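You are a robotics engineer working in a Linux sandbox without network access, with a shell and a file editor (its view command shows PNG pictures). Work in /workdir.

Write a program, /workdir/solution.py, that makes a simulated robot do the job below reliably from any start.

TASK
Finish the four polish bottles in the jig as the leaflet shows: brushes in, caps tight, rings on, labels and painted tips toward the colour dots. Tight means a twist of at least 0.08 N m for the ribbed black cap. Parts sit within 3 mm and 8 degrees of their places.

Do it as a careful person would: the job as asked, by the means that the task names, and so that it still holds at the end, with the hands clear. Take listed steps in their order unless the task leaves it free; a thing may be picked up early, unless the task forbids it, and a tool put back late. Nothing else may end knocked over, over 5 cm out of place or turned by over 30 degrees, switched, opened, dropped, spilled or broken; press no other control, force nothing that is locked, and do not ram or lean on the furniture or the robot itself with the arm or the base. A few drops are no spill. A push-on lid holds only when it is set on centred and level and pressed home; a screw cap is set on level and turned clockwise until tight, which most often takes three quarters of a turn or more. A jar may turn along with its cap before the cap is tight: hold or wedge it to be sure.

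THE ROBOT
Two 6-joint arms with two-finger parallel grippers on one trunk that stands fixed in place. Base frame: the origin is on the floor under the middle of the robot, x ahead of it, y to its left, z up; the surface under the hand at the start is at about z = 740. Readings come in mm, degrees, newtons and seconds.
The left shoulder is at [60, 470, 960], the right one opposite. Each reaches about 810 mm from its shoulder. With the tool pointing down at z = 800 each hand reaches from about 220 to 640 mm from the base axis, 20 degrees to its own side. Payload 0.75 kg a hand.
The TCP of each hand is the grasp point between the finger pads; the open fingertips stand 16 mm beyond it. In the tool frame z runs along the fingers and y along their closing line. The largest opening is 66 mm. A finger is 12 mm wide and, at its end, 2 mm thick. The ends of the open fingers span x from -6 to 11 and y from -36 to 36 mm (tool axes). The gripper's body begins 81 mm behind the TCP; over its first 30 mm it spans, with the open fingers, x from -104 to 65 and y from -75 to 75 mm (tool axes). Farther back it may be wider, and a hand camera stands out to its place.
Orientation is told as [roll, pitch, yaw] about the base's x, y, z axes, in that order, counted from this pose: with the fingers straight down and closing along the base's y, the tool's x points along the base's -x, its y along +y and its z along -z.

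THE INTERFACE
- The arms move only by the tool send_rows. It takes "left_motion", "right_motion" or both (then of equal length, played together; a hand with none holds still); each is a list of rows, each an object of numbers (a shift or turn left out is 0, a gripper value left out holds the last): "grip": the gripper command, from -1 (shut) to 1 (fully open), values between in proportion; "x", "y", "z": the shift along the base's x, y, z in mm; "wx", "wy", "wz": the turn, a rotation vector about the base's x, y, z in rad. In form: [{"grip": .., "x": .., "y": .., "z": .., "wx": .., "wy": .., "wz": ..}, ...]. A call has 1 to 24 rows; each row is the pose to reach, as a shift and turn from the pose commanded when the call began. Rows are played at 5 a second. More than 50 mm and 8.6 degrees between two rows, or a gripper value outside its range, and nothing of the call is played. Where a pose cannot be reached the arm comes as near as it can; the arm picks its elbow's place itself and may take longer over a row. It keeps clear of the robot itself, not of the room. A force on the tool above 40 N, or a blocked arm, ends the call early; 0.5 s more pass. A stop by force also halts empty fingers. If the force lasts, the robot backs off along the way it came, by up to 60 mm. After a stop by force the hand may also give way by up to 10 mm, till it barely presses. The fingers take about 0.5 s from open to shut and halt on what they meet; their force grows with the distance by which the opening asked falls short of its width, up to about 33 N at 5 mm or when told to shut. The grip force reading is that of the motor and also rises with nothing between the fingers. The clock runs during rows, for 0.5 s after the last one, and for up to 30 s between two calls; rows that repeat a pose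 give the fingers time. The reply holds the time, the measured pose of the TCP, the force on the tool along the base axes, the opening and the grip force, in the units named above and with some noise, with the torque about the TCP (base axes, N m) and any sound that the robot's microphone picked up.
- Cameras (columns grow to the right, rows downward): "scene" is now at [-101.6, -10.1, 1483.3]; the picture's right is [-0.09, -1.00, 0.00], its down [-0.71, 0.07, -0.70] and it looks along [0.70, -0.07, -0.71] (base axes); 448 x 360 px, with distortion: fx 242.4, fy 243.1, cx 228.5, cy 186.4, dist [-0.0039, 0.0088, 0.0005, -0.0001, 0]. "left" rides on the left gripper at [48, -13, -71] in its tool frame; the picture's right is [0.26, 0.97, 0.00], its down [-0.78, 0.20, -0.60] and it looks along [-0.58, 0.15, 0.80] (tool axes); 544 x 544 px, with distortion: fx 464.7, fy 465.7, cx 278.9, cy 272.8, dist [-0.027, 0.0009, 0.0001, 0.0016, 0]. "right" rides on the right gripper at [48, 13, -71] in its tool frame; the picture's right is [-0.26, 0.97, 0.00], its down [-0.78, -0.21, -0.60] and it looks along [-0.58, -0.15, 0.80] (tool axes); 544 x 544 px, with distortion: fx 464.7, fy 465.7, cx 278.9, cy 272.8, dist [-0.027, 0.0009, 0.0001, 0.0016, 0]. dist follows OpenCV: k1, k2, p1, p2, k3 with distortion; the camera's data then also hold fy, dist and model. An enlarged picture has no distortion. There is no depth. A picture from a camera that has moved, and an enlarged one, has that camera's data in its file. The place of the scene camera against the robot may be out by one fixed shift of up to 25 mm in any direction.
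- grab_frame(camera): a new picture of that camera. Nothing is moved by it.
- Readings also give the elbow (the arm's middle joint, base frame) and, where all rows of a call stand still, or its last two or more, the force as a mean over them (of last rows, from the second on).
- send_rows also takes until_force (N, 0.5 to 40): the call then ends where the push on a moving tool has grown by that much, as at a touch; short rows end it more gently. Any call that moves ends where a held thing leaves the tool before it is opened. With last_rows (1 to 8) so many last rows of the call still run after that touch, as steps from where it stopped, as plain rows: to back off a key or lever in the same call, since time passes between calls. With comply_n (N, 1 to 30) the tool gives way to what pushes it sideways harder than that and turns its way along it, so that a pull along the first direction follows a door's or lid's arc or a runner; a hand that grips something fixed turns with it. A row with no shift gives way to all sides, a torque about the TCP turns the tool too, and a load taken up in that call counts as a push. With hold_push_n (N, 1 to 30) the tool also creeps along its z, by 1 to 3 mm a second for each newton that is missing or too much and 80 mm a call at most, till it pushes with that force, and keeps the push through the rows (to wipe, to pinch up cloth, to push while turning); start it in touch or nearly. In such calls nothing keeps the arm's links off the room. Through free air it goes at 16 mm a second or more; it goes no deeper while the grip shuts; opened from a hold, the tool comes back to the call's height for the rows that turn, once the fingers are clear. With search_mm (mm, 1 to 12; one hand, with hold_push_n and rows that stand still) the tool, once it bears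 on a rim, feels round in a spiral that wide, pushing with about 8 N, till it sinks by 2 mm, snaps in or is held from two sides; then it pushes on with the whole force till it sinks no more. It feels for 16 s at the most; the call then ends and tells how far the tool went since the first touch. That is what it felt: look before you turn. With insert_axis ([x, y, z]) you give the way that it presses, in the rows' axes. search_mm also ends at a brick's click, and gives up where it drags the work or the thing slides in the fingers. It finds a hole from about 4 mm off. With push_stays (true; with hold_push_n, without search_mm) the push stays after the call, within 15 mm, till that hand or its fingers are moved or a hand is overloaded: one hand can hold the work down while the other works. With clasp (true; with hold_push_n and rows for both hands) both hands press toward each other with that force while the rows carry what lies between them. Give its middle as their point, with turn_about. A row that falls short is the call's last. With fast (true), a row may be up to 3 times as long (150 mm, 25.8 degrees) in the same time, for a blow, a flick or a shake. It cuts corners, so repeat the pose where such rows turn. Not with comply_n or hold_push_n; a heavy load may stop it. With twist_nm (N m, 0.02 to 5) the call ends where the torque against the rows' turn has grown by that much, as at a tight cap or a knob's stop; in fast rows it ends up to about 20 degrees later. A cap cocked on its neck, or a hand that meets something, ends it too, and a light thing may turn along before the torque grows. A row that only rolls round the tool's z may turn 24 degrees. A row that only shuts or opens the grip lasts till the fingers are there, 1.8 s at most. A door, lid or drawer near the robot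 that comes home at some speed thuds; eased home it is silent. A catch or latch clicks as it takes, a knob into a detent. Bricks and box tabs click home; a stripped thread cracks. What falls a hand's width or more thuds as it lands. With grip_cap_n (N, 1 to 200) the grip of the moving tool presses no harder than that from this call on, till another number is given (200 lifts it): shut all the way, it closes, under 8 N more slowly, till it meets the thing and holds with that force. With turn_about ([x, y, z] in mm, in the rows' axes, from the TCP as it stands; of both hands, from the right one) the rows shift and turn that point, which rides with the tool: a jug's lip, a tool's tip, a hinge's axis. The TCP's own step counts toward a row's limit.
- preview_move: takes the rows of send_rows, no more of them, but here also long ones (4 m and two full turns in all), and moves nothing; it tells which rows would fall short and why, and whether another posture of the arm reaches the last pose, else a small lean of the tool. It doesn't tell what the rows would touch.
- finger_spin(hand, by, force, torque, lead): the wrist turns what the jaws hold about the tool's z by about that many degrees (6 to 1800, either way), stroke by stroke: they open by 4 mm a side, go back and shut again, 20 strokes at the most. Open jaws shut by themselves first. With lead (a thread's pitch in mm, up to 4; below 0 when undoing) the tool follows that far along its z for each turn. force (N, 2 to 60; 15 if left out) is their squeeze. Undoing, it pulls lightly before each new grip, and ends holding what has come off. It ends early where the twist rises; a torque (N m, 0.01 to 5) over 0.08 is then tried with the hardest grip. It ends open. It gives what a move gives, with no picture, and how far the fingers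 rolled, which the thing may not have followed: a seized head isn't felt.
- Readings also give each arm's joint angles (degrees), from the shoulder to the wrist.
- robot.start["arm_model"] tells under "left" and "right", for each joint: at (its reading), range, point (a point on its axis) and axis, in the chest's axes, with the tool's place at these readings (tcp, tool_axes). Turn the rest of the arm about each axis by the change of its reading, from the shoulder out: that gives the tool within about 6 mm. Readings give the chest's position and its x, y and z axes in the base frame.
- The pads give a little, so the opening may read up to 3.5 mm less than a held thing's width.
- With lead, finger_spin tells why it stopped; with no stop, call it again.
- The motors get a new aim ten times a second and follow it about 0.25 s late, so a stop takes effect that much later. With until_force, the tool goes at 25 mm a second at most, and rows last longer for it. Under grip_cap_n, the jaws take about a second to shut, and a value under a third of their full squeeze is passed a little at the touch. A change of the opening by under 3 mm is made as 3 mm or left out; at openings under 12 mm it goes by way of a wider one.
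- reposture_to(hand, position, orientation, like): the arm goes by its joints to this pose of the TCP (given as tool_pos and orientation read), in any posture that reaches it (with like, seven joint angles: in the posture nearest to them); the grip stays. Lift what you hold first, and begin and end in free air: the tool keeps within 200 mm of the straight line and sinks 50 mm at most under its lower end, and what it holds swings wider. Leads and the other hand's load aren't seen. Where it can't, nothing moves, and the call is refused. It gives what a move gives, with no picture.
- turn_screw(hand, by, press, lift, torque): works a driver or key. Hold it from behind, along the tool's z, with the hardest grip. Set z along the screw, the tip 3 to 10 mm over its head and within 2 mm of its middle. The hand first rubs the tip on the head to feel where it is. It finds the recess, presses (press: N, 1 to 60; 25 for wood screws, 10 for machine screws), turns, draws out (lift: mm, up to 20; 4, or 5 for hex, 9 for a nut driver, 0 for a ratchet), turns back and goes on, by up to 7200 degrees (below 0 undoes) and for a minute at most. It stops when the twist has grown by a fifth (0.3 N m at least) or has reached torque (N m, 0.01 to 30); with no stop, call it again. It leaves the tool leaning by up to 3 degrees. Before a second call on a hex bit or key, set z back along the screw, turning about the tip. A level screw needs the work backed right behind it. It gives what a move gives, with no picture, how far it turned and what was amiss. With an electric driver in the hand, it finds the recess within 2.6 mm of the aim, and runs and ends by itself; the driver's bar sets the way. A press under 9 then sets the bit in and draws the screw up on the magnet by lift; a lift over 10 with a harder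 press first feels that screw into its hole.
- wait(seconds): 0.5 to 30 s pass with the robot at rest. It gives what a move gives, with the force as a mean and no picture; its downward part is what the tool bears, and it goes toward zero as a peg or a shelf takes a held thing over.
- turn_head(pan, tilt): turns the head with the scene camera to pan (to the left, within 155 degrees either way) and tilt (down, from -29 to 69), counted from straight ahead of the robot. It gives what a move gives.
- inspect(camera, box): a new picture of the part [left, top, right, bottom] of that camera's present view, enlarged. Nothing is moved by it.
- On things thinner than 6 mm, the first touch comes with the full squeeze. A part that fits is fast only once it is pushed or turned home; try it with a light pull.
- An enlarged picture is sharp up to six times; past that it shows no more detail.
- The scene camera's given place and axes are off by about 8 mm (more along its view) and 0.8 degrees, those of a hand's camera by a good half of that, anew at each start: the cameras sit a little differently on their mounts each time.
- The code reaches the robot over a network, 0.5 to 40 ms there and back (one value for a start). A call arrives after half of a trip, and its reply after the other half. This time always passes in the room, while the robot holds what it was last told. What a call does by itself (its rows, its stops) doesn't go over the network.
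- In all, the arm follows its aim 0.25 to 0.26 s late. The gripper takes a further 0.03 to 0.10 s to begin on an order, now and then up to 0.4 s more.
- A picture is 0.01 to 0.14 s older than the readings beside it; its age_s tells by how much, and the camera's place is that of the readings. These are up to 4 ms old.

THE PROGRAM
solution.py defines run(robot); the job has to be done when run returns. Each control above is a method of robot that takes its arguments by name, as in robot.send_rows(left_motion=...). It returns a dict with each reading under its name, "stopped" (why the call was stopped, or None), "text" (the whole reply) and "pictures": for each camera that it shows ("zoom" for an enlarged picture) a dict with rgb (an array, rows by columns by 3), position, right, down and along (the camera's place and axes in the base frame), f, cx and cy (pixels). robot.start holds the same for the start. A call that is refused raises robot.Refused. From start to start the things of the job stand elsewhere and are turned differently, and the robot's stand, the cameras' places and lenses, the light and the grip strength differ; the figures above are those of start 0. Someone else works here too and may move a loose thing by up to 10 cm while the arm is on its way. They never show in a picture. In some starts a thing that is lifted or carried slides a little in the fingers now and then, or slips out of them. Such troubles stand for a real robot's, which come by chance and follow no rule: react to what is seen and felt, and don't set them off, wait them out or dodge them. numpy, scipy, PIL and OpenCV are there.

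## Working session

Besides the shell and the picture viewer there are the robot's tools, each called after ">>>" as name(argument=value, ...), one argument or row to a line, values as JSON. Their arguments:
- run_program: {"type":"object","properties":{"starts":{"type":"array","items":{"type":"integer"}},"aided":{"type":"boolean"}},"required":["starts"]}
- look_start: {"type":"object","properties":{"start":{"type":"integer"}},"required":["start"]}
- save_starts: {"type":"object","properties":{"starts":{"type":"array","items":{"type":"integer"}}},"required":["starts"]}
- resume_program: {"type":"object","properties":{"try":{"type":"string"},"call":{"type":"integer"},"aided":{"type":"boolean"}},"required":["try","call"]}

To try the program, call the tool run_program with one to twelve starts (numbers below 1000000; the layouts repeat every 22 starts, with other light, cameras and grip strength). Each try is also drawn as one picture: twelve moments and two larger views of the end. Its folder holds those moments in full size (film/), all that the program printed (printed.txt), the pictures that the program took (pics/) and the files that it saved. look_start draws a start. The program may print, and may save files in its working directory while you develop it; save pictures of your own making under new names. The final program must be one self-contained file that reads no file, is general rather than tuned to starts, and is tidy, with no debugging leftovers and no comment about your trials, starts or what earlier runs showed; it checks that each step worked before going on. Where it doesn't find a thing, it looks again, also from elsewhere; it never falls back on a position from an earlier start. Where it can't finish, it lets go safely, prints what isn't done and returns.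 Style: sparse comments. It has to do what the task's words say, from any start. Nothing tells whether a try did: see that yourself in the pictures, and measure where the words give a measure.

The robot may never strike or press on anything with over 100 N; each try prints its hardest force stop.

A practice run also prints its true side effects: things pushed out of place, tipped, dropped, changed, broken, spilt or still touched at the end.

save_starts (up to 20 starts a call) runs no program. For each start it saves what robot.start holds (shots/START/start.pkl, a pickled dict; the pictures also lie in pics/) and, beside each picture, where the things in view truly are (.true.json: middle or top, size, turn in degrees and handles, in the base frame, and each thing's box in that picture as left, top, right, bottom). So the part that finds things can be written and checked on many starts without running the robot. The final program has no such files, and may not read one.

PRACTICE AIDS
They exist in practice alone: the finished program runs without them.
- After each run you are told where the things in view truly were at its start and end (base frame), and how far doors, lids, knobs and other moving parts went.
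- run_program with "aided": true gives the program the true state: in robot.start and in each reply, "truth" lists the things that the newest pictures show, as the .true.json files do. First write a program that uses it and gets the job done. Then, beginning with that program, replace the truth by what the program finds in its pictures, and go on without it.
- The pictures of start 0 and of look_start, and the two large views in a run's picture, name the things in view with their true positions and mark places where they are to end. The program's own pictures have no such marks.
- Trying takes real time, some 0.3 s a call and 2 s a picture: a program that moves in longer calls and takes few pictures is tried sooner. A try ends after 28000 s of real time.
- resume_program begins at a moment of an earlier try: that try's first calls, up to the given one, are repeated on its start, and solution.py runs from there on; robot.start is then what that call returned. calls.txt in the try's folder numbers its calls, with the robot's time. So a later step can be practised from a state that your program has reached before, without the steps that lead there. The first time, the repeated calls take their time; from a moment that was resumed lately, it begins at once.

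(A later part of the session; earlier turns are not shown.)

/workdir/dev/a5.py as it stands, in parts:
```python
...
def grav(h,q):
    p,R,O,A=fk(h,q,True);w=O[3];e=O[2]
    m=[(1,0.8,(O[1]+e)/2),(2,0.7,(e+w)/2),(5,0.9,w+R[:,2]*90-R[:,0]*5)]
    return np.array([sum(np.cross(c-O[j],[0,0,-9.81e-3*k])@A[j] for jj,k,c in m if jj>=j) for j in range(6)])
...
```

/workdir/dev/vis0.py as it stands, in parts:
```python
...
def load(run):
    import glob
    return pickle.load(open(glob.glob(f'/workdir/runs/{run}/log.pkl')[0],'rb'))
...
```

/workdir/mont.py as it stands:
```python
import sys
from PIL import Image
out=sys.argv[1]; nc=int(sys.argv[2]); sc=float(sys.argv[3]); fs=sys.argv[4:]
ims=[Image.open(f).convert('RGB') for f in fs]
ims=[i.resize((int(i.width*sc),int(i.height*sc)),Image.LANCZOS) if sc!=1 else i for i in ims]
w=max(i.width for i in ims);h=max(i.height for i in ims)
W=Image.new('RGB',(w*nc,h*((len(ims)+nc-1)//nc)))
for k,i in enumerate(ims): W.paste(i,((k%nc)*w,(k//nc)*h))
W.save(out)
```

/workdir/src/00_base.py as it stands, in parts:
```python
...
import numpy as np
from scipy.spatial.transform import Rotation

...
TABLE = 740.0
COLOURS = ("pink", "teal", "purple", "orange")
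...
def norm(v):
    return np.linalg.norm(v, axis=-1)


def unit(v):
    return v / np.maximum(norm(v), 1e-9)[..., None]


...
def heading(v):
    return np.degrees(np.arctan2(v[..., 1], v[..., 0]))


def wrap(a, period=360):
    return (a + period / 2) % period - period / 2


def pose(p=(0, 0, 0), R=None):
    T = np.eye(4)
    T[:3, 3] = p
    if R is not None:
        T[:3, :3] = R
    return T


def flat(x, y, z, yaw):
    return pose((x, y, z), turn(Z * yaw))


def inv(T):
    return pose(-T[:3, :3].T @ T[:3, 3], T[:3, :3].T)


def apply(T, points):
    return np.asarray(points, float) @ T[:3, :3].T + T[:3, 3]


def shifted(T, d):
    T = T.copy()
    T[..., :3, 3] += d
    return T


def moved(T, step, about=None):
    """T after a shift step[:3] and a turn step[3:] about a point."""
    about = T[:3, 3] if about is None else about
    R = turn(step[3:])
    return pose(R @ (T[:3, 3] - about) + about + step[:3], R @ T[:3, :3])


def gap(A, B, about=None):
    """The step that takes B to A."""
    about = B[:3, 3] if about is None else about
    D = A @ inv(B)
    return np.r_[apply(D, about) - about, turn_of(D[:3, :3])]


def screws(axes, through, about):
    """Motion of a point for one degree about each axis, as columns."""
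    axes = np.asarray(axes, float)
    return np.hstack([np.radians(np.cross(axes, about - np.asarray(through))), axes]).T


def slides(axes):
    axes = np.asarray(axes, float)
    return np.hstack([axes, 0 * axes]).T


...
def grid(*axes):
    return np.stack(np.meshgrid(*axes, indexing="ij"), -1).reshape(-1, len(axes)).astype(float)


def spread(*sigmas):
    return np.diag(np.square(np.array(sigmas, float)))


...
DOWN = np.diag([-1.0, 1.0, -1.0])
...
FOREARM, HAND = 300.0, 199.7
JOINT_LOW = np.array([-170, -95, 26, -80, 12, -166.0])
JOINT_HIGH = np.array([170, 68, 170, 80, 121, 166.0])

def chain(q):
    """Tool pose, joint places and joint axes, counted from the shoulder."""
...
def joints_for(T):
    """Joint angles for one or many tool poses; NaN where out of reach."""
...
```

View /workdir/m1.png

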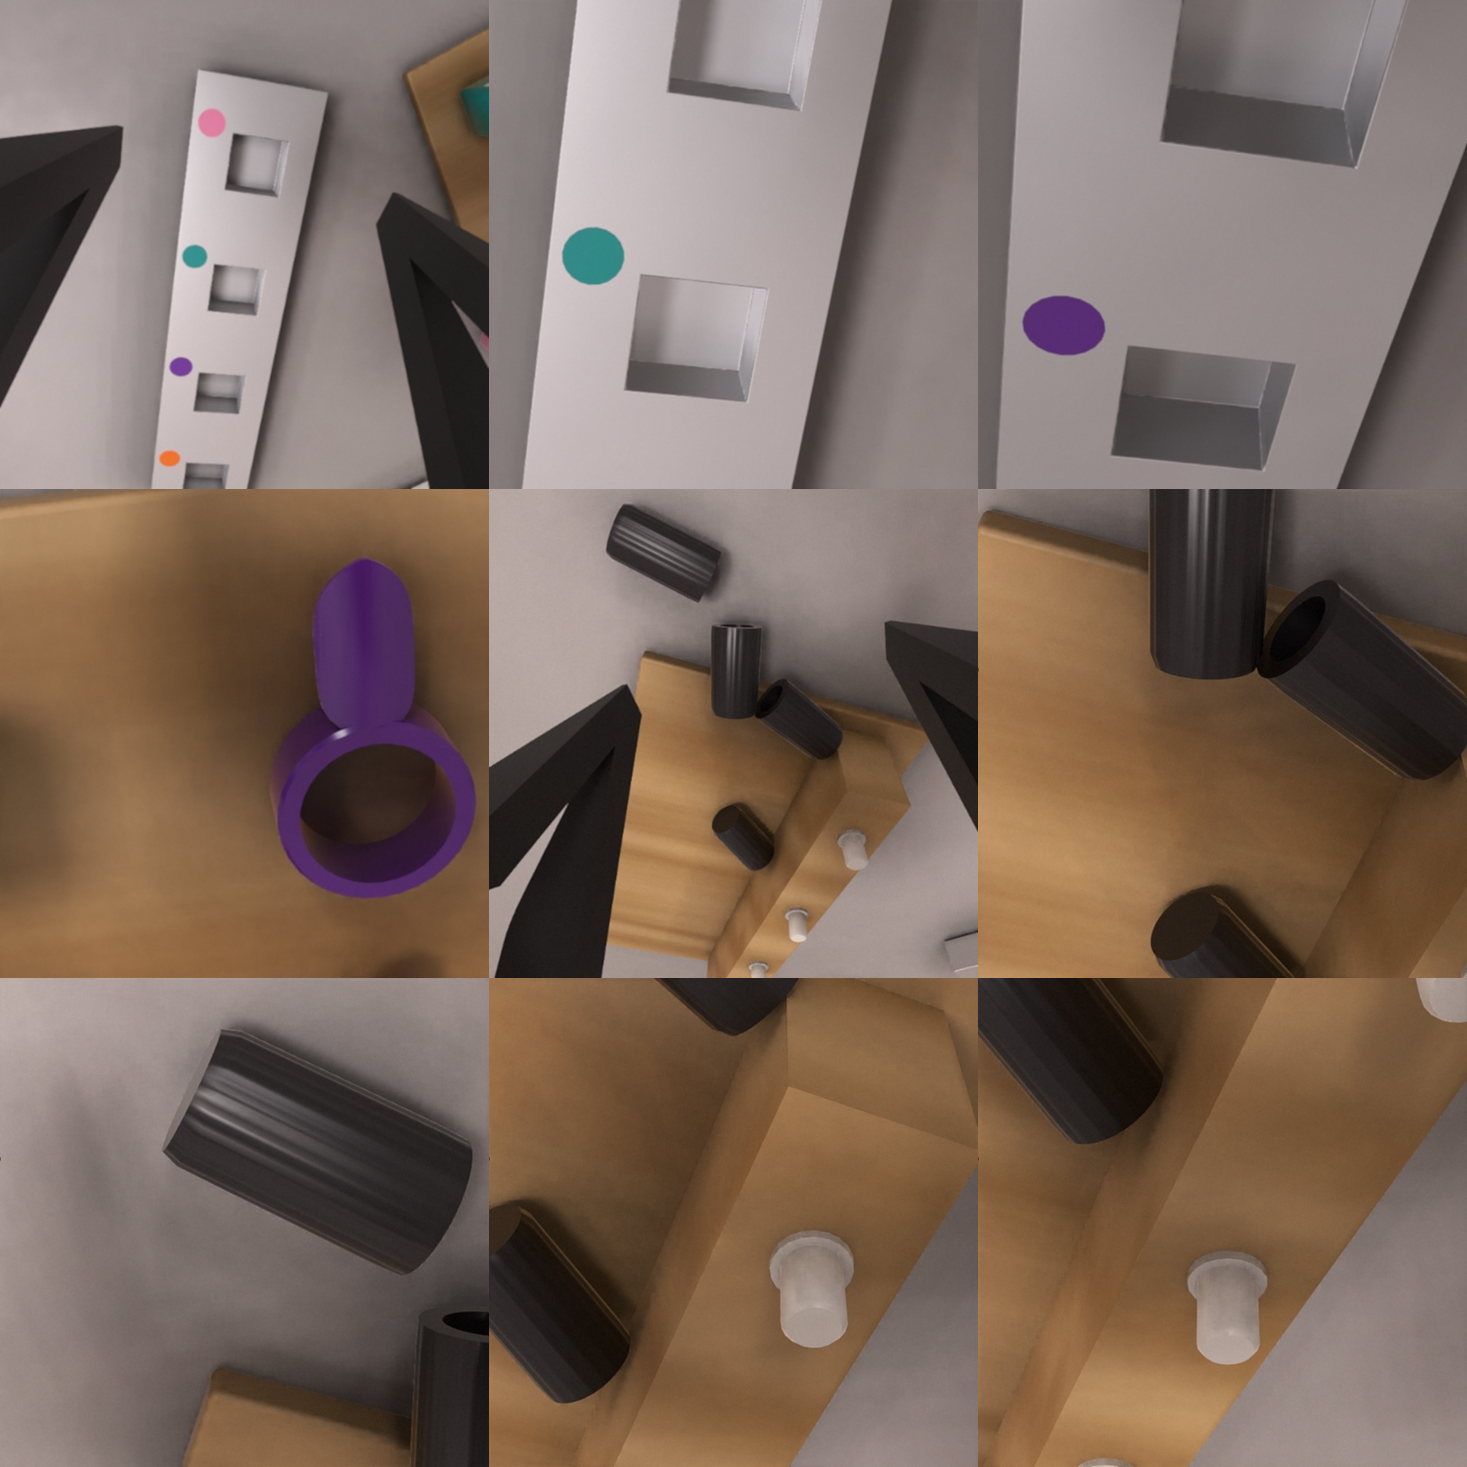

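```bash
cd /workdir; P=runs/006_start0/pics; python3 mont.py m1.png 2 0.9 $P/029_left.png $P/030_zoom.png $P/037_left.png $P/038_zoom.png; python3 mont.py m2.png 2 1.2 runs/004_start0/pics/00[2-5]_zoom.png
```

```text
(no output)
```

View /workdir/m1.png

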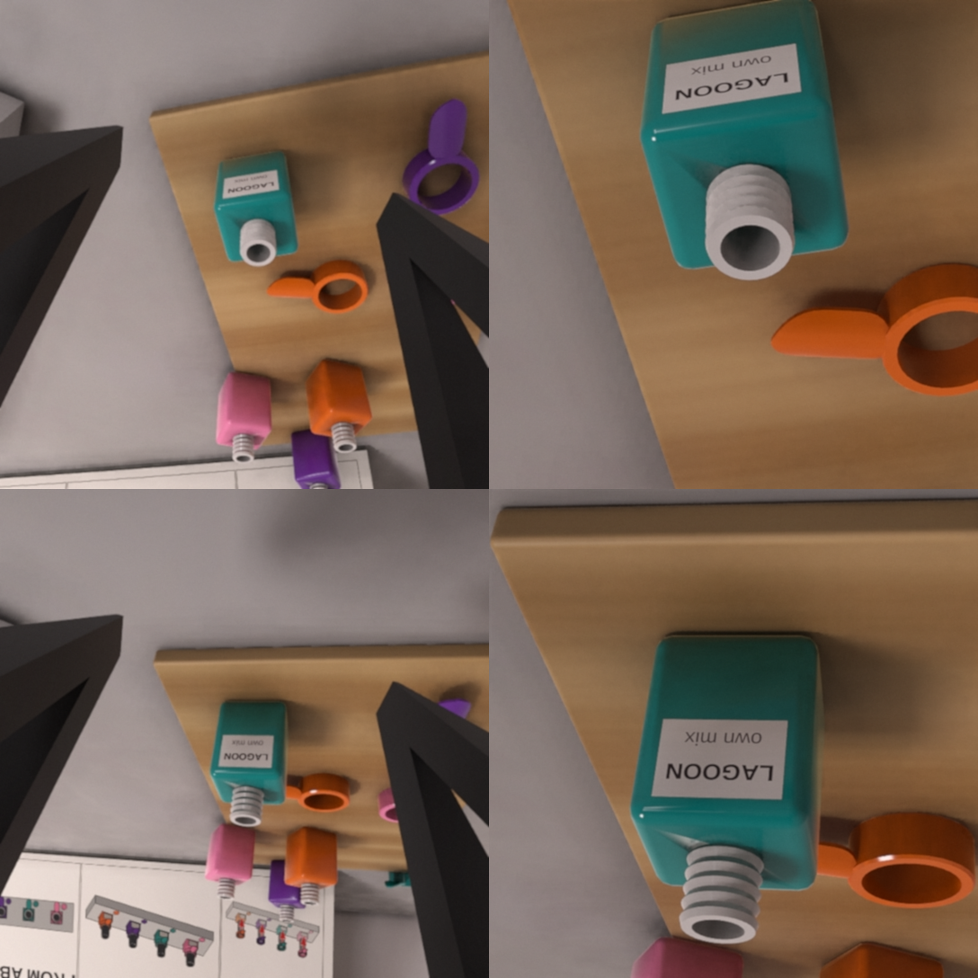

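View /workdir/m2.png

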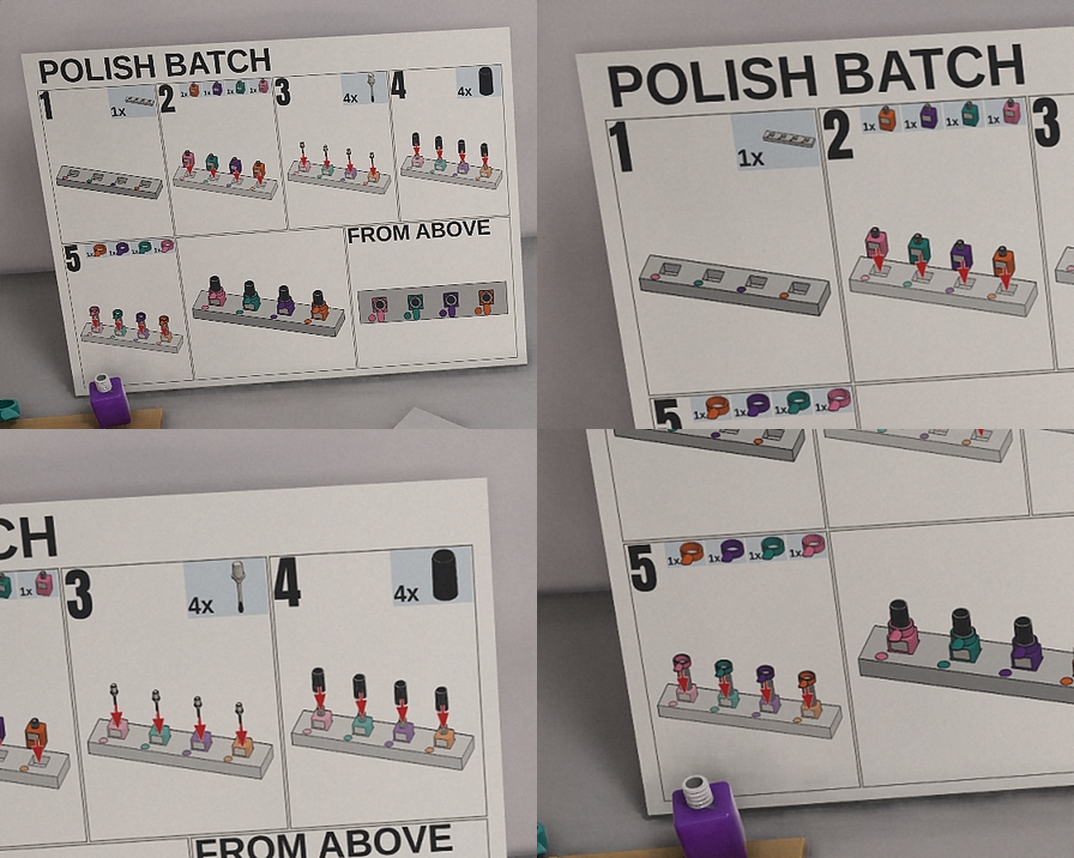

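```bash
cd /workdir; P=runs/006_start0/pics; cat $P/029_left.json; echo; cat $P/030_zoom.json; echo; cat runs/004_start0/pics/002_zoom.json; echo; cat runs/004_start0/pics/000_scene.json; echo; grep -n inspect runs/006_start0/calls.txt | head -4; grep -n inspect runs/004_start0/calls.txt | head -2; python3 - <<'E'
import pickle,numpy as np
s=pickle.load(open('/workdir/shots/0/start.pkl','rb'))
for h in ('left','right'):
    print([ (j['at'],j['range']) for j in s['arm_model'][h]['joints']] if 'joints' in s['arm_model'][h] else s['arm_model'][h])
print({k:v for k,v in s['pictures']['left'].items() if k!='rgb'})
E
cat runs/008_start0/printed.txt | tail -14; grep -E "square.* (90|[1-8][0-9]) $" layouts.txt | awk '{print $4,$5,$6,$10,$11}' | tr '\n' ';'
```

```text
{"position": [390.8, 287.8, 902.9], "right": [0.1739, 0.9847, -0.0061], "down": [0.7885, -0.1355, 0.5999], "along": [0.5899, -0.1091, -0.8001], "f": 464.7, "cx": 278.9, "cy": 272.8, "fy": 465.7, "dist": [-0.027, 0.0009, 0.0001, 0.0016, 0], "model": "radial", "age_s": 0.023}
{"position": [390.8, 287.8, 902.9], "right": [0.1739, 0.9848, -0.0061], "down": [0.7885, -0.1355, 0.5998], "along": [0.5899, -0.1091, -0.8001], "f": 1145.6, "cx": 269.6, "cy": 254.1, "age_s": 0.033}
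{"position": [-101.6, -10.1, 1483.3], "right": [-0.095, -0.9955, 0.0], "down": [-0.7082, 0.0676, -0.7028], "along": [0.6996, -0.0667, -0.7114], "f": 967.4, "cx": 417.6, "cy": 383.9, "age_s": 0.017}
{"position": [-101.6, -10.1, 1483.3], "right": [-0.0946, -0.9955, 0.0], "down": [-0.7082, 0.0673, -0.7028], "along": [0.6996, -0.0665, -0.7114], "f": 242.4, "cx": 228.5, "cy": 186.4, "fy": 243.1, "dist": [-0.0039, 0.0088, 0.0005, -0.0001, 0], "model": "radial", "age_s": 0.05}
10:10 8.0 s inspect
15:15 12.6 s inspect
19:19 14.3 s inspect
23:23 16.1 s inspect
2:2 1.9 s inspect
3:3 2.0 s inspect
{'at': [14.12, 7.14, 0.0, 88.43, -0.16, 85.61, 14.05], 'range': [[-175.0, 175.0], [-104.0, 70.0], [0.0, 0.0], [2.0, 178.0], [-175.0, 175.0], [-105.0, 126.0], [-175.0, 175.0]], 'point': [[60.0, 470.0, -48.0], [60.0, 470.0, 0.0], [60.0, 470.0, 0.0], [153.4, 446.5, 290.3], [346.5, 397.9, 270.9], [443.0, 373.7, 261.2], [441.0, 374.5, 156.5]], 'axis': [[0.0, 0.0, -1.0], [0.2439, 0.9698, 0.0], [0.0, 0.0, 0.0], [0.2439, 0.9698, 0.0], [-0.9652, 0.2428, 0.097], [0.2442, 0.9697, 0.0027], [0.0193, -0.0077, 0.9998]], 'slides': [False, False, False, False, False, False, False], 'tcp': [439.2, 375.2, 61.5], 'tool_axes': [[-0.9998, 0.0006, 0.0185], [0.0008, 1.0, 0.0076], [-0.0185, 0.0077, -0.9998]]}
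{'at': [57.41, 41.71, 0.0, 46.36, 0.07, 93.36, 56.96], 'range': [[-175.0, 175.0], [-104.0, 70.0], [0.0, 0.0], [2.0, 178.0], [-175.0, 175.0], [-105.0, 126.0], [-175.0, 175.0]], 'point': [[60.0, -470.0, -48.1], [60.0, -470.0, 0.0], [60.0, -470.0, 0.0], [191.5, -264.4, 184.3], [299.1, -96.0, 191.1], [353.0, -11.8, 194.4], [351.5, -13.9, 89.7]], 'axis': [[0.0, 0.0, 1.0], [-0.8425, 0.5387, 0.0], [0.0, 0.0, 0.0], [-0.8425, 0.5387, 0.0], [0.5384, 0.842, 0.0337], [-0.8425, 0.5386, 0.0012], [-0.0144, -0.0203, -0.9997]], 'slides': [False, False, False, False, False, False, False], 'tcp': [350.2, -15.8, -5.2], 'tool_axes': [[-0.9999, -0.0069, 0.0138], [-0.0072, 0.9998, -0.0202], [-0.0136, -0.0203, -0.9997]]}
{'position': array([ 392.8,  361.7, 1092.2]), 'right': array([-0.2546,  0.967 ,  0.0111]), 'down': array([0.7872, 0.2006, 0.5831]), 'along': array([ 0.5616,  0.1571, -0.8123]), 'f': 464.7, 'cx': 278.9, 'cy': 272.8, 'fy': 465.7, 'dist': array([-0.027 ,  0.0009,  0.0001,  0.0016,  0.    ]), 'model': 'radial', 'age_s': 0.029}
[447.9, 135.8, 775.0] [1.2, -1.6, 2.8]
[447.6, 136.0, 769.2] [-1.0, -0.1, 2.4]
[440.2, 142.9, 765.6] [13.3, -11.9, -2.6] [[527.0, 71.0, 752.0, -37.0]]
[429.4, 152.3, 767.2] [12.5, -10.4, -2.2] [[516.0, 80.0, 752.0, -37.0]]
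[419.8, 161.1, 768.1] [14.3, -10.3, -2.4] [[506.0, 88.0, 752.0, -37.0]]
[409.1, 170.1, 769.8] [13.0, -9.7, -1.3] [[496.0, 97.0, 752.0, -37.0]]
[397.5, 179.2, 771.5] [12.3, -10.2, -1.0] [[485.0, 105.0, 752.0, -37.0]]
[386.6, 187.5, 772.2] [13.6, -8.4, -1.6] [[474.0, 113.0, 752.0, -37.0]]
[375.8, 195.7, 773.1] [13.3, -8.8, -0.2] [[463.0, 121.0, 752.0, -37.0]]
[363.9, 204.2, 773.8] [13.6, -9.0, -1.1] [[452.0, 130.0, 752.0, -37.0]]
[351.5, 213.1, 774.6] [12.1, -10.2, -2.5] [[440.0, 139.0, 752.0, -36.0]]
[342.0, 219.9, 775.2] [14.3, -9.7, 1.3] [[431.0, 146.0, 752.0, -36.0]]
[328.9, 229.5, 775.3] [13.8, -9.0, 1.4] [[418.0, 156.0, 752.0, -36.0]]
[318.2, 237.8, 775.8] [11.9, -8.3, 2.6] [[407.0, 163.0, 752.0, -36.0]]
[648.0, 203.0, 754.0] -142.0 90;[526.0, 223.0, 769.0] -46.0 25;[624.0, 220.0, 768.0] 142.0 19;[577.0, 419.0, 754.0] -106.0 90;[514.0, 422.0, 754.0] -81.0 90;[466.0, 195.0, 754.0] -99.0 90;[713.0, 203.0, 754.0] 27.0 90;[644.0, 192.0, 754.0] 175.0 90;[454.0, 199.0, 754.0] -127.0 90;[607.0, 206.0, 754.0] 29.0 90;[524.0, 195.0, 754.0] 41.0 90;[619.0, 423.0, 754.0] -116.0 90;[599.0, 192.0, 754.0] 112.0 90;[499.0, 219.0, 768.0] 140.0 18;[584.0, 202.0, 754.0] 125.0 90;[682.0, 202.0, 754.0] -84.0 90;[706.0, 198.0, 754.0] 117.0 90;[582.0, 197.0, 754.0] -173.0 90;[649.0, 202.0, 754.0] -71.0 90;[561.0, 199.0, 754.0] -174.0 90;[630.0, 441.0, 768.0] 135.0 17;[598.0, 199.0, 754.0] 97.0 90;[626.0, 445.0, 754.0] -11.0 90;[731.0, 253.0, 765.0] 91.0 49;
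```

```bash
cd /workdir; sed -i 's/JOINT_LOW = np.array(\[-170, -95, 26, -80, 12, -166.0\])/JOINT_LOW = np.array([-170, -95, 24, -100, 14, -166.0])/; s/JOINT_HIGH = np.array(\[170, 68, 170, 80, 121, 166.0\])/JOINT_HIGH = np.array([170, 67, 170, 100, 119, 166.0])/; s/^from scipy.spatial.transform import Rotation/from scipy.spatial import ConvexHull\nfrom scipy.spatial.transform import Rotation/' src/00_base.py
cat > src/10_shapes.py <<'E'


# ------------------------------------------------------------------ shapes

def circle(r, z, n=32, centre=(0, 0)):
    a = np.arange(n) * 2 * np.pi / n
    return np.stack([centre[0] + r * np.cos(a), centre[1] + r * np.sin(a), np.full(n, float(z))], 1)


def lathe(*profile):
    return np.vstack([circle(r, z) for r, z in profile])


def block(xs, ys, zs, rounding=0.0):
    if not rounding:
        return grid(xs, ys, zs)
    lats = np.radians([0, 30, 60, 90])
    ball = np.vstack([circle(np.cos(a), np.sin(a), 16)[:5] for a in lats])
    sides = grid(*[(-1, 1)] * 3)
    cores = grid(xs, ys, zs) - rounding * sides
    return np.unique(np.round(cores[:, None] + rounding * ball * sides[:, None], 3).reshape(-1, 3), axis=0)


FACETS = unit(np.vstack([circle(1, 0, 16), circle(1, 1, 8), circle(1, -1, 8), Z, -Z]))


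class Solid:
    """A convex piece: its corner points, its bounding planes and the tone that it shows."""

    def __init__(self, points, tone=None, traced=True):
        self.points, self.tone, self.traced = np.asarray(points, float), tone, traced
        own = ConvexHull(self.points).equations[:, :3] if len(points) <= 16 else np.zeros((0, 3))
        self.normals = np.unique(np.round(np.vstack([own, FACETS]), 4), axis=0)
        self.extent = (self.points @ self.normals.T).max(0)
        self.centre = (self.points.min(0) + self.points.max(0)) / 2
        self.radius = norm(self.points - self.centre).max()

    def distance(self, points):
        return (points @ self.normals.T - self.extent).max(-1)

    def entry(self, origin, rays, grow=0.0):
        """How far along each ray it enters the solid; infinite if it misses."""
        slope = rays @ self.normals.T
        at = (self.extent + grow - origin @ self.normals.T) / np.where(np.abs(slope) < 1e-9, 1e-9, slope)
        enter = np.where(slope < 0, at, 0).max(-1)
        return np.where(enter < np.where(slope >= 0, at, np.inf).min(-1), enter, np.inf)


class Mark:
    """A closed line on a face, with the tone inside it."""

    def __init__(self, points, facing=Z, tone=None, step=2.0):
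        points = np.asarray(points, float)
        sides = np.roll(points, -1, 0) - points
        counts = np.maximum(1, np.round(norm(sides) / step)).astype(int)
        self.points = np.vstack([p + s * ((np.arange(n) + 0.5) / n)[:, None]
                                 for p, s, n in zip(points, sides, counts)])
        self.along = np.repeat(unit(sides), counts, 0)
        self.facing, self.tone = np.asarray(facing, float), tone


class Shape:
    def __init__(self, name, solids, marks=(), step=1.5, is_round=False):
        self.name, self.solids, self.marks, self.step, self.is_round = name, solids, list(marks), step, is_round
        self.points = np.vstack([s.points for s in solids])
        self.radius = norm(self.points).max()


class Body:
    """A shape with its pose and the covariance of that pose."""

    def __init__(self, shape, T, cov=None):
        self.shape, self.T = shape, T
        self.cov = spread(5, 5, 5, 5, 5, 5) if cov is None else cov

    @property
    def at(self):
        return self.T[:3, 3]


def square(x, y, a, b, z):
    return [(x - a, y - b, z), (x + a, y - b, z), (x + a, y + b, z), (x - a, y + b, z)]


JIG_TOP = TABLE + 25
POCKET_DEPTH = 17.0
POCKETS = np.array([((i - 1.5) * 72, 3, 0) for i in range(4)])
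DOTS = POCKETS + (-18, -26, 0)
JIG = Shape("jig", [Solid(block((-150, 150), (-33, 33), (-25, 0)), traced=False)],
            [Mark(square(0, 0, 150, 33, 0), step=5)]
            + [Mark(square(x, y, 14.85, 14.85, 0), step=3.3) for x, y, _ in POCKETS]
            + [Mark(circle(6.9, 0, 20, dot), tone=colour) for dot, colour in zip(DOTS, COLOURS)])


def finger(side, opening):
    h = opening / 2
    corners = np.vstack([grid((-3, 10), (h, h + 2), (16,)), grid((-25, 28), (h + 7, h + 30), (-60,))])
    return corners * (1, side, 1)


def fingers(opening):
    return Shape("fingers", [Solid(finger(side, opening), "black") for side in (-1, 1)])
E
cat > src/20_vision.py <<'E'


# ------------------------------------------------------------------ vision

def ramp(value, low, high):
    return np.clip((value - low) / (high - low), 0, 1)


class View:
    """An undistorted picture with the pose of its camera."""

    def __init__(self, rgb, f, centre, T, screens=()):
        self.image = np.asarray(rgb, np.float32)
        self.f, self.centre, self.T, self.screens = f, np.array(centre, float), T, list(screens)
        self.size = np.array(rgb.shape[1::-1])
        self.tones = {}

    @property
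    def eye(self):
        return self.T[:3, 3]

    def project(self, points):
        p = (points - self.eye) @ self.T[:3, :3]
        return self.f * p[..., :2] / np.maximum(p[..., 2:], 1.0) + self.centre

    def rays(self, uv):
        uv = np.asarray(uv, float)
        return unit(np.concatenate([(uv - self.centre) / self.f, np.ones_like(uv[..., :1])], -1)) @ self.T[:3, :3].T

    def on_level(self, uv, z):
        rays = self.rays(uv)
        return self.eye + rays * ((z - self.eye[2]) / np.minimum(rays[..., 2], -1e-3))[..., None]

    def scale(self, point):
        """Pixels for a millimetre at that place."""
        return self.f / np.maximum((point - self.eye) @ self.T[:3, 2], 1.0)

    def shows(self, uv, border=3):
        return np.all((uv >= border) & (uv < self.size - border), -1)

    def tone(self, name):
        """For each pixel, how well it matches a tone, from 0 to 1."""
        if not self.tones:
            self.smooth = cv2.GaussianBlur(self.image, (0, 0), 0.8)
            self.tones["hsv"] = cv2.split(cv2.cvtColor(self.smooth, cv2.COLOR_RGB2HSV))
        if name not in self.tones:
            self.tones[name] = np.float32(tone_match(name, *self.tones["hsv"]))
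        return self.tones[name]

    def blobs(self, name, least):
        _, _, stats, centres = cv2.connectedComponentsWithStats(np.uint8(self.tone(name) > 0.5))
        keep = np.flatnonzero(stats[1:, 4] >= least) + 1
        return centres[keep], stats[keep, 4]


def tone_match(name, hue, sat, value):
    def band(middle, width):
        return ramp(np.abs(wrap(hue - middle)), width + 4, width - 4)

    if name == "black":
        return ramp(value, 75, 50) * ramp(sat * value, 30, 18)
    if name == "white":
        return ramp(sat, 0.35, 0.2) * ramp(value, 60, 100)
    lit = ramp(sat * value, 8, 20)
    if name == "pink":
        return band(335, 22) * ramp(sat, 0.22, 0.34) * lit
    if name == "teal":
        return band(178, 30) * ramp(sat, 0.22, 0.38) * lit
    if name == "purple":
        return band(275, 28) * ramp(sat, 0.25, 0.4) * lit
    if name == "orange":
        return band(12, 14) * ramp(sat, 0.58, 0.7) * lit
    return band(33, 10) * ramp(sat, 0.28, 0.4) * lit


def sample(image, uv):
    uv = np.float32(uv)
    return cv2.remap(image, uv[..., 0], uv[..., 1], cv2.INTER_LINEAR, borderMode=cv2.BORDER_REPLICATE)


def hidden(eye, points, bodies, tones=None, skip=None, grow=1.5):
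    """Which points lie behind one of the bodies, or before one of their own tone."""
    reach = norm(points - eye)
    rays = (points - eye) / reach[:, None]
    out = np.zeros(len(points), bool)
    for body in bodies:
        origin, local = apply(inv(body.T), eye), rays @ body.T[:3, :3]
        for solid in body.shape.solids:
            to = solid.centre - origin
            near = np.flatnonzero(to @ to - (local @ to) ** 2 < (solid.radius + grow) ** 2)
            if skip is not None:
                near = near[skip[near] != id(solid)]
            if len(near):
                entry = solid.entry(origin, local[near], grow)
                out[near] |= entry < reach[near] - 2 * grow - 0.5
                if tones is not None and solid.tone:
                    out[near] |= np.isfinite(entry) & (tones[near] == solid.tone)
    return out


def outline(view, shape, T, others=()):
    """Points on the visible edges of a shape, their outward normals in the picture, their tones."""
    pieces = []
    for solid in shape.solids:
        if solid.traced:
            points = apply(T, solid.points)
            uv = view.project(points)
            loop = cv2.convexHull(np.float32(uv), returnPoints=False)[:, 0]
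            loop = np.r_[loop, loop[0]]
            run = np.r_[0, np.cumsum(norm(np.diff(uv[loop], axis=0)) + 1e-6)]
            count = int(np.clip(run[-1] / view.scale(points.mean(0)) / shape.step, 12, 160))
            at = np.interp((np.arange(count) + 0.5) / count * run[-1], run, np.arange(len(run)))
            a, b = points[loop[at.astype(int)]], points[loop[at.astype(int) + 1]]
            pieces.append((a + (b - a) * (at % 1)[:, None], unit(b - a), solid.tone, id(solid)))
    for mark in shape.marks:
        points = apply(T, mark.points)
        if unit(view.eye - points.mean(0)) @ T[:3, :3] @ mark.facing > 0.15:
            pieces.append((points, -mark.along @ T[:3, :3].T, mark.tone, 0))
    if not pieces:
        return np.zeros((0, 3)), np.zeros((0, 2)), np.zeros(0, object)
    counts = [len(piece[0]) for piece in pieces]
    points, along = (np.vstack([piece[i] for piece in pieces]) for i in (0, 1))
    tones = np.repeat(np.array([piece[2] for piece in pieces], object), counts)
    owners = np.repeat([piece[3] for piece in pieces], counts)
    uv = view.project(points)
    normals = unit(view.project(points + 0.1 * along) - uv)[:, ::-1] * (1, -1)
    keep = view.shows(uv) & ~hidden(view.eye, points, others, tones)
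    traced = owners != 0
    if len(shape.solids) > 1:
        keep &= ~hidden(view.eye, points, [Body(shape, T)], np.where(traced, tones, None), owners, 0.1)
    return points[keep], normals[keep], tones[keep]


def find_edges(view, uv, normals, tones, radius):
    """Offset along each normal to the likeliest edge, and how clear that edge is."""
    view.tone("black")
    pitch = max(0.5, radius / 12)
    steps = np.arange(-radius - 5 * pitch, radius + 5.1 * pitch, pitch)
    line = uv[:, None] + normals[:, None] * steps[:, None]
    aside = normals[:, None, ::-1] * (1.5, -1.5)
    profile = sum(sample(view.smooth, line + k * aside) for k in (-1, 0, 1)) / 3
    slope = norm(profile[:, 2:] - profile[:, :-2]) / np.sqrt(2 * pitch)
    before, here, after = slope[:, 3:-5], slope[:, 4:-4], slope[:, 5:-3]
    clear = ramp(here, 1.5, 9) * ((here >= before) & (here > after))
    for tone in set(tones) - {None}:
        rows = tones == tone
        match = sample(view.tone(tone), line[rows])
        inside = (match[:, :-10] + match[:, 2:-8]) / 2
        outside = (match[:, 8:-2] + match[:, 10:]) / 2
        floor = 0.5 * inside if tone == "white" else 0
        clear[rows] *= np.maximum(ramp(inside - outside, 0, 0.5), floor)
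    offsets = steps[5:-5]
    best = (clear * np.minimum(here, 40) ** 0.3 * np.exp(-(offsets / radius) ** 2)).argmax(1)
    a, b, c, clear = (m[np.arange(len(uv)), best] for m in (before, here, after, clear))
    return offsets[best] + pitch * np.clip((a - c) / np.minimum(2 * (a - 2 * b + c), -1e-6), -1, 1), clear


def pixel_motion(view, points, normals, about):
    """How far points move along their normals in the picture for each part of a step."""
    p = (points - view.eye) @ view.T[:3, :3]
    g = np.c_[normals, -np.sum(normals * p[:, :2], 1) / p[:, 2]] * (view.f / p[:, 2:]) @ view.T[:3, :3].T
    return np.hstack([g, np.radians(np.cross(points - about, g))])


class Fit:
    """A shape drawn onto the edges in a picture, starting from a guess with its covariance."""

    def __init__(self, view, shape, guess, cov, others=(), reach=4.0, start=None):
        self.shape, self.T = shape, guess if start is None else start
        self.score, self.count, self.cov, self.info = 0.0, 0, cov, np.zeros((6, 6))
        others, prior = view.screens + list(others), np.linalg.inv(cov)
        scale = view.scale(self.T[:3, 3])
        last = max(2.0, 0.4 * scale)
        first = max(reach * scale, last)
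        for radius in np.geomspace(first, last, int(2.5 + 2 * np.log(first / last))):
            points, normals, tones = outline(view, shape, self.T, others)
            if len(points) < 10:
                self.score = 0.0
                return
            uv = view.project(points)
            offset, clear = find_edges(view, uv, normals, tones, radius)
            J = pixel_motion(view, points, normals, self.T[:3, 3])
            drift, step = gap(self.T, guess, self.T[:3, 3]), np.zeros(6)
            noise = 0.2 * radius
            for width in (2.5, 1.5, 1, 1):
                weight = clear / (1 + ((offset - J @ step) / (width * noise)) ** 2)
                self.info = (J.T * weight) @ J / (4 * noise ** 2)
                step = np.linalg.solve(self.info + prior, (J.T * weight) @ offset / (4 * noise ** 2) - prior @ drift)
            self.T = moved(self.T, step)
        good = clear / (1 + ((offset - J @ step) / (0.5 * radius)) ** 4)
        self.score, self.count, self.cov = good.mean(), len(points), np.linalg.inv(self.info + prior)
        self.points, self.good = points, good
E
cat > src/30_arm.py <<'E'


# ------------------------------------------------------- cameras and arms

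def picture_pose(picture):
    axes = np.array([picture[name] for name in ("right", "down", "along")], float).T
    return pose(picture["position"], Rotation.from_matrix(axes).as_matrix())


class Camera:
    """Subclasses tell where it is, given the errors found so far."""

    def __init__(self, robot, name, sigmas):
        self.robot, self.name, self.sigmas = robot, name, np.array(sigmas, float)
        self.errors, self.cov = np.zeros(len(sigmas)), np.diag(self.sigmas ** 2)
        self.lens = robot.start["pictures"][name]
        self.size = np.array(self.lens["rgb"].shape[1::-1])
        self.q = None

    def screens(self):
        return []

    def pixel(self, point):
        p = apply(inv(self.place(self.q)), point)
        return self.lens["f"] * p[..., :2] / np.maximum(p[..., 2:], 1) + (self.lens["cx"], self.lens["cy"])

    def look(self, at=None, span=None):
        """The whole view, or the part of it that shows a ball of that radius."""
        corner, size = np.zeros(2), self.size
        if at is not None:
            depth = max(apply(inv(self.place(self.q)), at)[2], 1)
            size = self.size * np.clip(2 * span * self.lens["f"] / depth / self.size.min(), 1 / 6, 1)
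            corner = np.clip(self.pixel(at) - size / 2, 0, self.size - size)
        box = [int(v) for v in np.round(np.r_[corner, corner + size])]
        picture = self.robot.inspect(camera=self.name, box=box)["pictures"]["zoom"]
        view = View(picture["rgb"], picture["f"], (picture["cx"], picture["cy"]), self.place(self.q), self.screens())
        view.camera, view.q = self, self.q
        return view

    def doubt(self, q, about):
        """Covariance of the pose that a thing at that place seems to have."""
        J = self.jacobian(q, about)
        return J @ self.cov @ J.T + self.jitter(q, about)

    def jitter(self, q, about):
        J = np.hstack([slides(np.eye(3)), screws(np.eye(3), self.place(q)[:3, 3], about)])
        return J @ spread(0.4, 0.4, 0.4, *[self.wobble] * 3) @ J.T


class Head(Camera):
    wobble = 0.02

    def __init__(self, robot):
        super().__init__(robot, "scene", [15, 15, 15, 0.8, 0.8, 0.8])
        self.given = picture_pose(self.lens)

    def place(self, q):
        return moved(self.given, self.errors)

    def jacobian(self, q, about):
        return np.hstack([slides(np.eye(3)), screws(np.eye(3), self.place(q)[:3, 3], about)])


FRICTION = np.array([0.27, 0.68, 0.42, 0.12, 0.15, 0.27])
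GIVE = np.array([0.0, 0.16, 0.15, 0.75, 0.35, 0.0])


def sag(q):
    """How far the command has to lead each joint to bear the arm's weight."""
    T, places, axes = chain(q)
    links = ((1, 0.8, places[2] / 2), (2, 0.7, (places[2] + places[3]) / 2),
             (5, 0.9, places[3] + 90 * T[:3, 2] - 5 * T[:3, 0]))
    lean = np.cross(Z, axes)
    return GIVE * 9.81e-3 * sum(-mass * np.sum((centre - places) * lean, 1) * (np.arange(6) <= last)
                                for last, mass, centre in links)


class Arm(Camera):
    """Its errors: six joint offsets, a shift of the shoulder, a step of the camera on its mount."""
    wobble = 0.15

    def __init__(self, robot, name):
        super().__init__(robot, name, [1.5, 1.5, 1.5, 3, 3, 3, 8, 8, 8, 4, 4, 4, 0.5, 0.5, 0.5])
        self.side = 1 if name == "left" else -1
        self.shoulder = np.array([60.0, 470.0 * self.side, 960.0])
        self.read(robot.start)
        self.slack, self.grip, self.load = -np.eye(6)[0] * 0, 1.0, None
        self.order = self.lead(self.q)
        axes = self.nominal(self.q)[:3, :3].T @ picture_pose(self.lens)[:3, :3]
        self.given = pose((48.05, -12.72 * self.side, -70.95), axes)

    def read(self, reply):
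        R = Rotation.from_euler("xyz", reply[self.name + "_orientation"], degrees=True).as_matrix() @ DOWN
        q = joints_for(pose(np.array(reply[self.name + "_tool_pos"]) - self.shoulder, R))
        told = np.array(reply[self.name + "_joint angles"])[[0, 1, 3, 4, 5, 6]]
        told = told * ((-1, 1, 1, -1, 1, -1) if self.side > 0 else 1)
        self.q = q if np.all(np.abs(q - told) < 1.5) else told
        self.opening = reply[self.name + "_opening"]
        self.stopped = reply.get("stopped")
        self.reply = reply

    def nominal(self, q):
        return shifted(chain(q)[0], self.shoulder)

    def lead(self, q):
        return self.nominal(q + sag(q) + FRICTION * self.slack)

    def tool(self, q=None):
        return shifted(self.nominal((self.q if q is None else q) + self.errors[:6]), self.errors[6:9])

    def joints(self, T):
        return joints_for(shifted(T, -self.shoulder - self.errors[6:9])) - self.errors[:6]

    def mount(self):
        return moved(self.given, self.errors[9:])

    def place(self, q):
        return self.tool(q) @ self.mount()

    def jacobian(self, q, about):
        T, places, axes = chain(q + self.errors[:6])
        return np.hstack([screws(axes, places + self.shoulder + self.errors[6:9], about), slides(np.eye(3)),
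                          slides(T[:3, :3].T), screws(T[:3, :3].T, self.place(q)[:3, 3], about)])

    def screens(self):
        return [Body(fingers(self.opening), self.tool())]

    def play(self, orders, grips=None, **options):
        """Sends commanded poses, split up as far as the limits on rows ask."""
        rows, last = [], self.order
        for i, order in enumerate(orders):
            step = gap(order, last)
            count = int(max(norm(step[:3]) / 48, norm(step[3:]) / 8.3)) + 1
            rows += [(moved(last, step * k / count), self.grip if grips is None else grips[i])
                     for k in range(1, count + 1)]
            last = order
        for first in range(0, len(rows), 24):
            batch = rows[first:first + 24]
            steps = [gap(order, self.order) * np.r_[1, 1, 1, [np.pi / 180] * 3] for order, _ in batch]
            motion = [dict(zip(("x", "y", "z", "wx", "wy", "wz", "grip"), map(float, (*step, grip))))
                      for step, (_, grip) in zip(steps, batch)]
            self.read(self.robot.send_rows(**{self.name + "_motion": motion}, **options))
            self.order, self.grip = batch[-1]
            if self.stopped:
                self.slack = np.zeros(6)
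                self.order = self.lead(self.q)
                return False
        return True

    def follow(self, path, free=True, hold=1, **options):
        """Runs through joint angles, leading each joint by its friction and its sag."""
        orders, last = [], self.q
        for q in path:
            self.slack = np.where(np.abs(q - last) > 0.02, np.sign(q - last), self.slack)
            orders.append(self.lead(q))
            last = q
        done = self.play(orders + orders[-1:] * hold, **options)
        if free:
            self.order = self.lead(self.q)
        return done

    def sweep(self, *corners, pace=40.0):
        """Joint angles along a path through the corners, easing in and out."""
        corners = np.array([self.q, *corners])
        lengths = np.max(np.abs(np.diff(corners, axis=0)) * (10, 10, 7, 5, 5, 5), 1) + 1e-6
        run = np.r_[0, np.cumsum(lengths)]
        count = int(run[-1] / pace + 2)
        pace_of = np.minimum(1, np.minimum(np.arange(count) + 1, count - np.arange(count) - 0.6) / 2.5)
        at = np.cumsum(pace_of) / pace_of.sum() * run[-1]
        return np.stack([np.interp(at, run, corners[:, j]) for j in range(6)], 1)

    def set_opening(self, opening, hold=3, **options):
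        self.play([self.order] * (1 + hold), [np.clip(opening / 33 - 1, -1, 1)] * (1 + hold), **options)


class Calibration:
    """Finds the errors of arms and cameras from pictures of the jig and of the fingers."""

    def __init__(self, cameras):
        self.cameras, self.sightings, self.places = cameras, [], []

    def new_place(self, T):
        self.places.append(np.array([T[0, 3], T[1, 3], heading(T[:3, 0])]))

    def jig(self, index=-1):
        x, y, yaw = self.places[index]
        return flat(x, y, JIG_TOP, yaw)

    def add(self, view, fit):
        cov = np.linalg.inv(fit.info + np.eye(6) * 1e-4)
        self.sightings.append((view.camera, view.q, inv(view.T) @ fit.T, cov, len(self.places) - 1))
        self.solve()

    def solve(self):
        ends = np.cumsum([0] + [len(camera.errors) for camera in self.cameras])
        spans = {camera: slice(a, b) for camera, a, b in zip(self.cameras, ends, ends[1:])}
        sigmas = np.concatenate([camera.sigmas for camera in self.cameras] + [[1e3] * 3] * len(self.places))
        for _ in range(4):
            H = np.diag(sigmas ** -2.0)
            g = H @ np.concatenate([camera.errors for camera in self.cameras] + [np.zeros(3)] * len(self.places))
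            for camera, q, seen, cov, index in self.sightings:
                seen = camera.place(q) @ seen
                about = seen[:3, 3]
                J = np.zeros((6, len(sigmas)))
                J[:, spans[camera]] = camera.jacobian(q, about)
                J[:, ends[-1] + 3 * index:][:, :3] = -np.eye(6)[:, [0, 1, 5]]
                miss = -gap(self.jig(index), seen)
                W = np.linalg.inv(cov + camera.jitter(q, about))
                W /= np.sqrt(1 + miss @ W @ miss / 12)
                H += J.T @ W @ J
                g += J.T @ W @ miss
            self.cov = np.linalg.inv(H)
            step = -self.cov @ g
            for camera, span in spans.items():
                camera.errors, camera.cov = camera.errors + step[span], self.cov[span, span]
            self.places = list(self.places + step[ends[-1]:].reshape(-1, 3))
E
cat > dev/common.py <<'E'
import sys,glob,pickle,json,os,time
sys.path.insert(0,'/workdir/dev')
def source(upto=89):
    return ''.join(open(f).read() for f in sorted(glob.glob('/workdir/src/[0-9]*.py')) if int(os.path.basename(f)[:2])<=upto)
for _f in sorted(glob.glob('/workdir/src/[0-9]*.py')):
    if int(os.path.basename(_f)[:2])<=89: exec(compile(open(_f).read(),_f,'exec'))
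np.set_printoptions(precision=2,suppress=True,linewidth=200)
def canvas(v,sc=1): return cv2.resize(np.uint8(np.clip(v.image,0,255)),None,fx=sc,fy=sc,interpolation=cv2.INTER_CUBIC)
def dots_on(im,uv,col=(255,0,0),sc=1,r=1.0):
    for p in uv:
        if np.all(np.abs(p)<5000): cv2.circle(im,(int(((p[0]+.5)*sc-.5)*16),int(((p[1]+.5)*sc-.5)*16)),int(16*r),col,-1,cv2.LINE_AA,4)
    return im
def fit_on(im,v,f,sc=1):
    if f.count:
        uv=v.project(f.points);dots_on(im,uv[f.good>.5],(0,255,0),sc);dots_on(im,uv[f.good<=.5],(255,0,0),sc)
    return im
def text_on(im,t,y=14): cv2.putText(im,t,(3,y),0,.45,(0,0,0),3);cv2.putText(im,t,(3,y),0,.45,(255,255,0),1);return im
def show(ims,nc=2,out='/workdir/m1.png',sc=1):
    h=max(i.shape[0] for i in ims);w=max(i.shape[1] for i in ims)
    W=np.zeros((h*((len(ims)+nc-1)//nc),w*nc,3),np.uint8)
    for k,i in enumerate(ims): W[(k//nc)*h:(k//nc)*h+i.shape[0],(k%nc)*w:(k%nc)*w+i.shape[1]]=i
    if sc!=1: W=cv2.resize(W,None,fx=sc,fy=sc,interpolation=cv2.INTER_AREA)
    cv2.imwrite(out,W[...,::-1])
E
cat > build.py <<'E'
import sys,glob,os
src=''.join(open(f).read() for f in sorted(glob.glob('/workdir/src/[0-9]*.py')))
for extra in sys.argv[1:]: src+='\n\n'+open('/workdir/dev/'+extra+'.py').read()
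open('/workdir/solution.py','w').write(src)
compile(src,'solution.py','exec');print(len(src.splitlines()),'lines')
E
python3 - <<'E'
exec(open('/workdir/dev/common.py').read())
import a5
for q in ([10,30,60,20,70,10],[-50,50,30,-30,50,100]):
    q=np.array(q,float);print(sag(q),a5.grav('left',q)*[0,-.16,-.15,-.75,-.35,0])
ims=[]
for s in range(22):
    st=pickle.load(open(f'/workdir/shots/{s}/start.pkl','rb'));print(s,st['left_tool_pos'],st['right_tool_pos'],st['head pan, tilt'],st['pictures']['scene']['position'],st['pictures']['scene']['f'],st['pictures']['left']['f'],st['chest position'])
E
```

```text
[ 0.    1.27  0.6  -0.18  0.1   0.  ] [ 0.   -1.27 -0.6   0.18 -0.1   0.  ]
[0.   1.51 0.63 0.25 0.19 0.  ] [ 0.   -1.51 -0.63 -0.25 -0.19  0.  ]
0 [439.0, 375.5, 1021.6] [350.0, -15.8, 954.7] [-5.4, 45.4] [-101.6  -10.1 1483.3] 242.4 464.7 [0.1, -0.1, 960.0]
1 [372.8, 365.3, 1030.1] [287.1, -7.2, 1038.2] [-5.4, 47.5] [-104.3   -9.6 1479.3] 220.3 464.7 [-0.0, -0.0, 960.2]
2 [434.7, 370.3, 996.5] [349.7, -33.8, 955.3] [-6.4, 60.2] [-123.5   -9.3 1458.5] 181.8 464.7 [-0.0, 0.1, 959.9]
3 [417.2, 334.4, 979.2] [347.1, -57.3, 1003.0] [5.1, 39.3] [ -94.4   10.  1494.9] 172.6 464.7 [0.1, 0.0, 960.1]
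4 [395.9, 303.9, 1007.5] [347.6, -47.9, 985.0] [5.6, 54.6] [-114.3    9.1 1467.3] 239.7 464.7 [-0.1, -0.1, 960.0]
5 [343.7, 238.3, 1040.5] [348.3, -44.3, 998.5] [1.9, 42.5] [ -97.6    3.6 1488.8] 217.3 464.7 [0.0, 0.1, 960.1]
6 [338.0, 322.8, 1055.8] [286.7, -21.6, 1051.7] [0.1, 43.4] [ -98.7    0.2 1487. ] 235.1 464.7 [0.2, -0.1, 960.1]
7 [374.5, 249.0, 1006.5] [346.5, -62.1, 1018.7] [-6.1, 38.2] [ -93.6  -12.2 1497.1] 217.4 464.7 [-0.1, 0.1, 959.8]
8 [403.5, 310.0, 984.2] [348.2, -45.7, 955.3] [-10.0, 47.8] [-105.8  -17.8 1478.8] 209.9 464.7 [-0.0, 0.1, 960.0]
9 [372.0, 304.6, 1061.4] [348.9, -42.6, 955.4] [6.6, 50.2] [-108.2   11.5 1474.5] 196.8 464.7 [-0.1, 0.1, 960.0]
10 [425.6, 269.3, 981.3] [282.7, -58.7, 1058.9] [12.7, 58.7] [-122.5   19.  1460.8] 180.0 464.7 [0.0, -0.0, 959.9]
11 [416.2, 375.9, 978.8] [284.7, -41.9, 1054.6] [-1.5, 44.7] [-100.2   -2.7 1484.4] 211.6 464.7 [0.2, -0.1, 959.7]
12 [397.5, 367.2, 1036.6] [349.6, -32.6, 955.5] [-1.6, 45.9] [-101.7   -2.9 1482.3] 237.3 464.7 [-0.2, 0.0, 960.0]
13 [452.3, 353.8, 1042.0] [347.3, -50.9, 955.9] [-5.4, 38.9] [ -94.1  -10.6 1495.7] 179.3 464.7 [-0.1, 0.1, 959.9]
14 [375.0, 264.3, 1002.7] [350.2, -14.7, 954.7] [0.4, 56.0] [-116.1    0.7 1465. ] 215.1 464.7 [0.0, 0.1, 960.1]
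15 [358.2, 329.3, 1063.5] [350.2, -17.8, 954.8] [-2.9, 40.0] [ -95.    -5.7 1493.5] 225.9 464.7 [0.0, 0.1, 959.9]
16 [357.6, 276.8, 1065.3] [348.0, -44.1, 954.8] [1.8, 56.4] [-116.8    2.8 1464.3] 188.7 464.7 [0.1, -0.1, 959.9]
17 [364.3, 295.0, 1009.7] [284.2, -46.7, 1084.2] [5.3, 47.1] [-103.7    9.7 1480.2] 185.1 464.7 [0.0, 0.1, 960.1]
18 [389.2, 398.4, 1049.6] [350.1, -26.9, 997.3] [0.9, 52.0] [-110.1    1.5 1471.4] 197.1 464.7 [-0.1, 0.1, 959.9]
19 [349.2, 314.1, 1056.7] [286.3, -19.7, 1033.8] [-7.3, 36.9] [ -92.7  -14.8 1499.6] 186.0 464.7 [0.0, -0.2, 960.1]
20 [365.1, 298.4, 998.8] [350.0, -17.6, 954.9] [10.4, 39.2] [ -95.9   20.4 1495. ] 183.9 464.7 [0.2, -0.1, 960.0]
21 [405.9, 374.1, 1068.1] [350.6, -0.3, 954.8] [5.9, 48.5] [-105.7   10.4 1477.5] 226.5 464.7 [-0.0, 0.0, 960.0]
```

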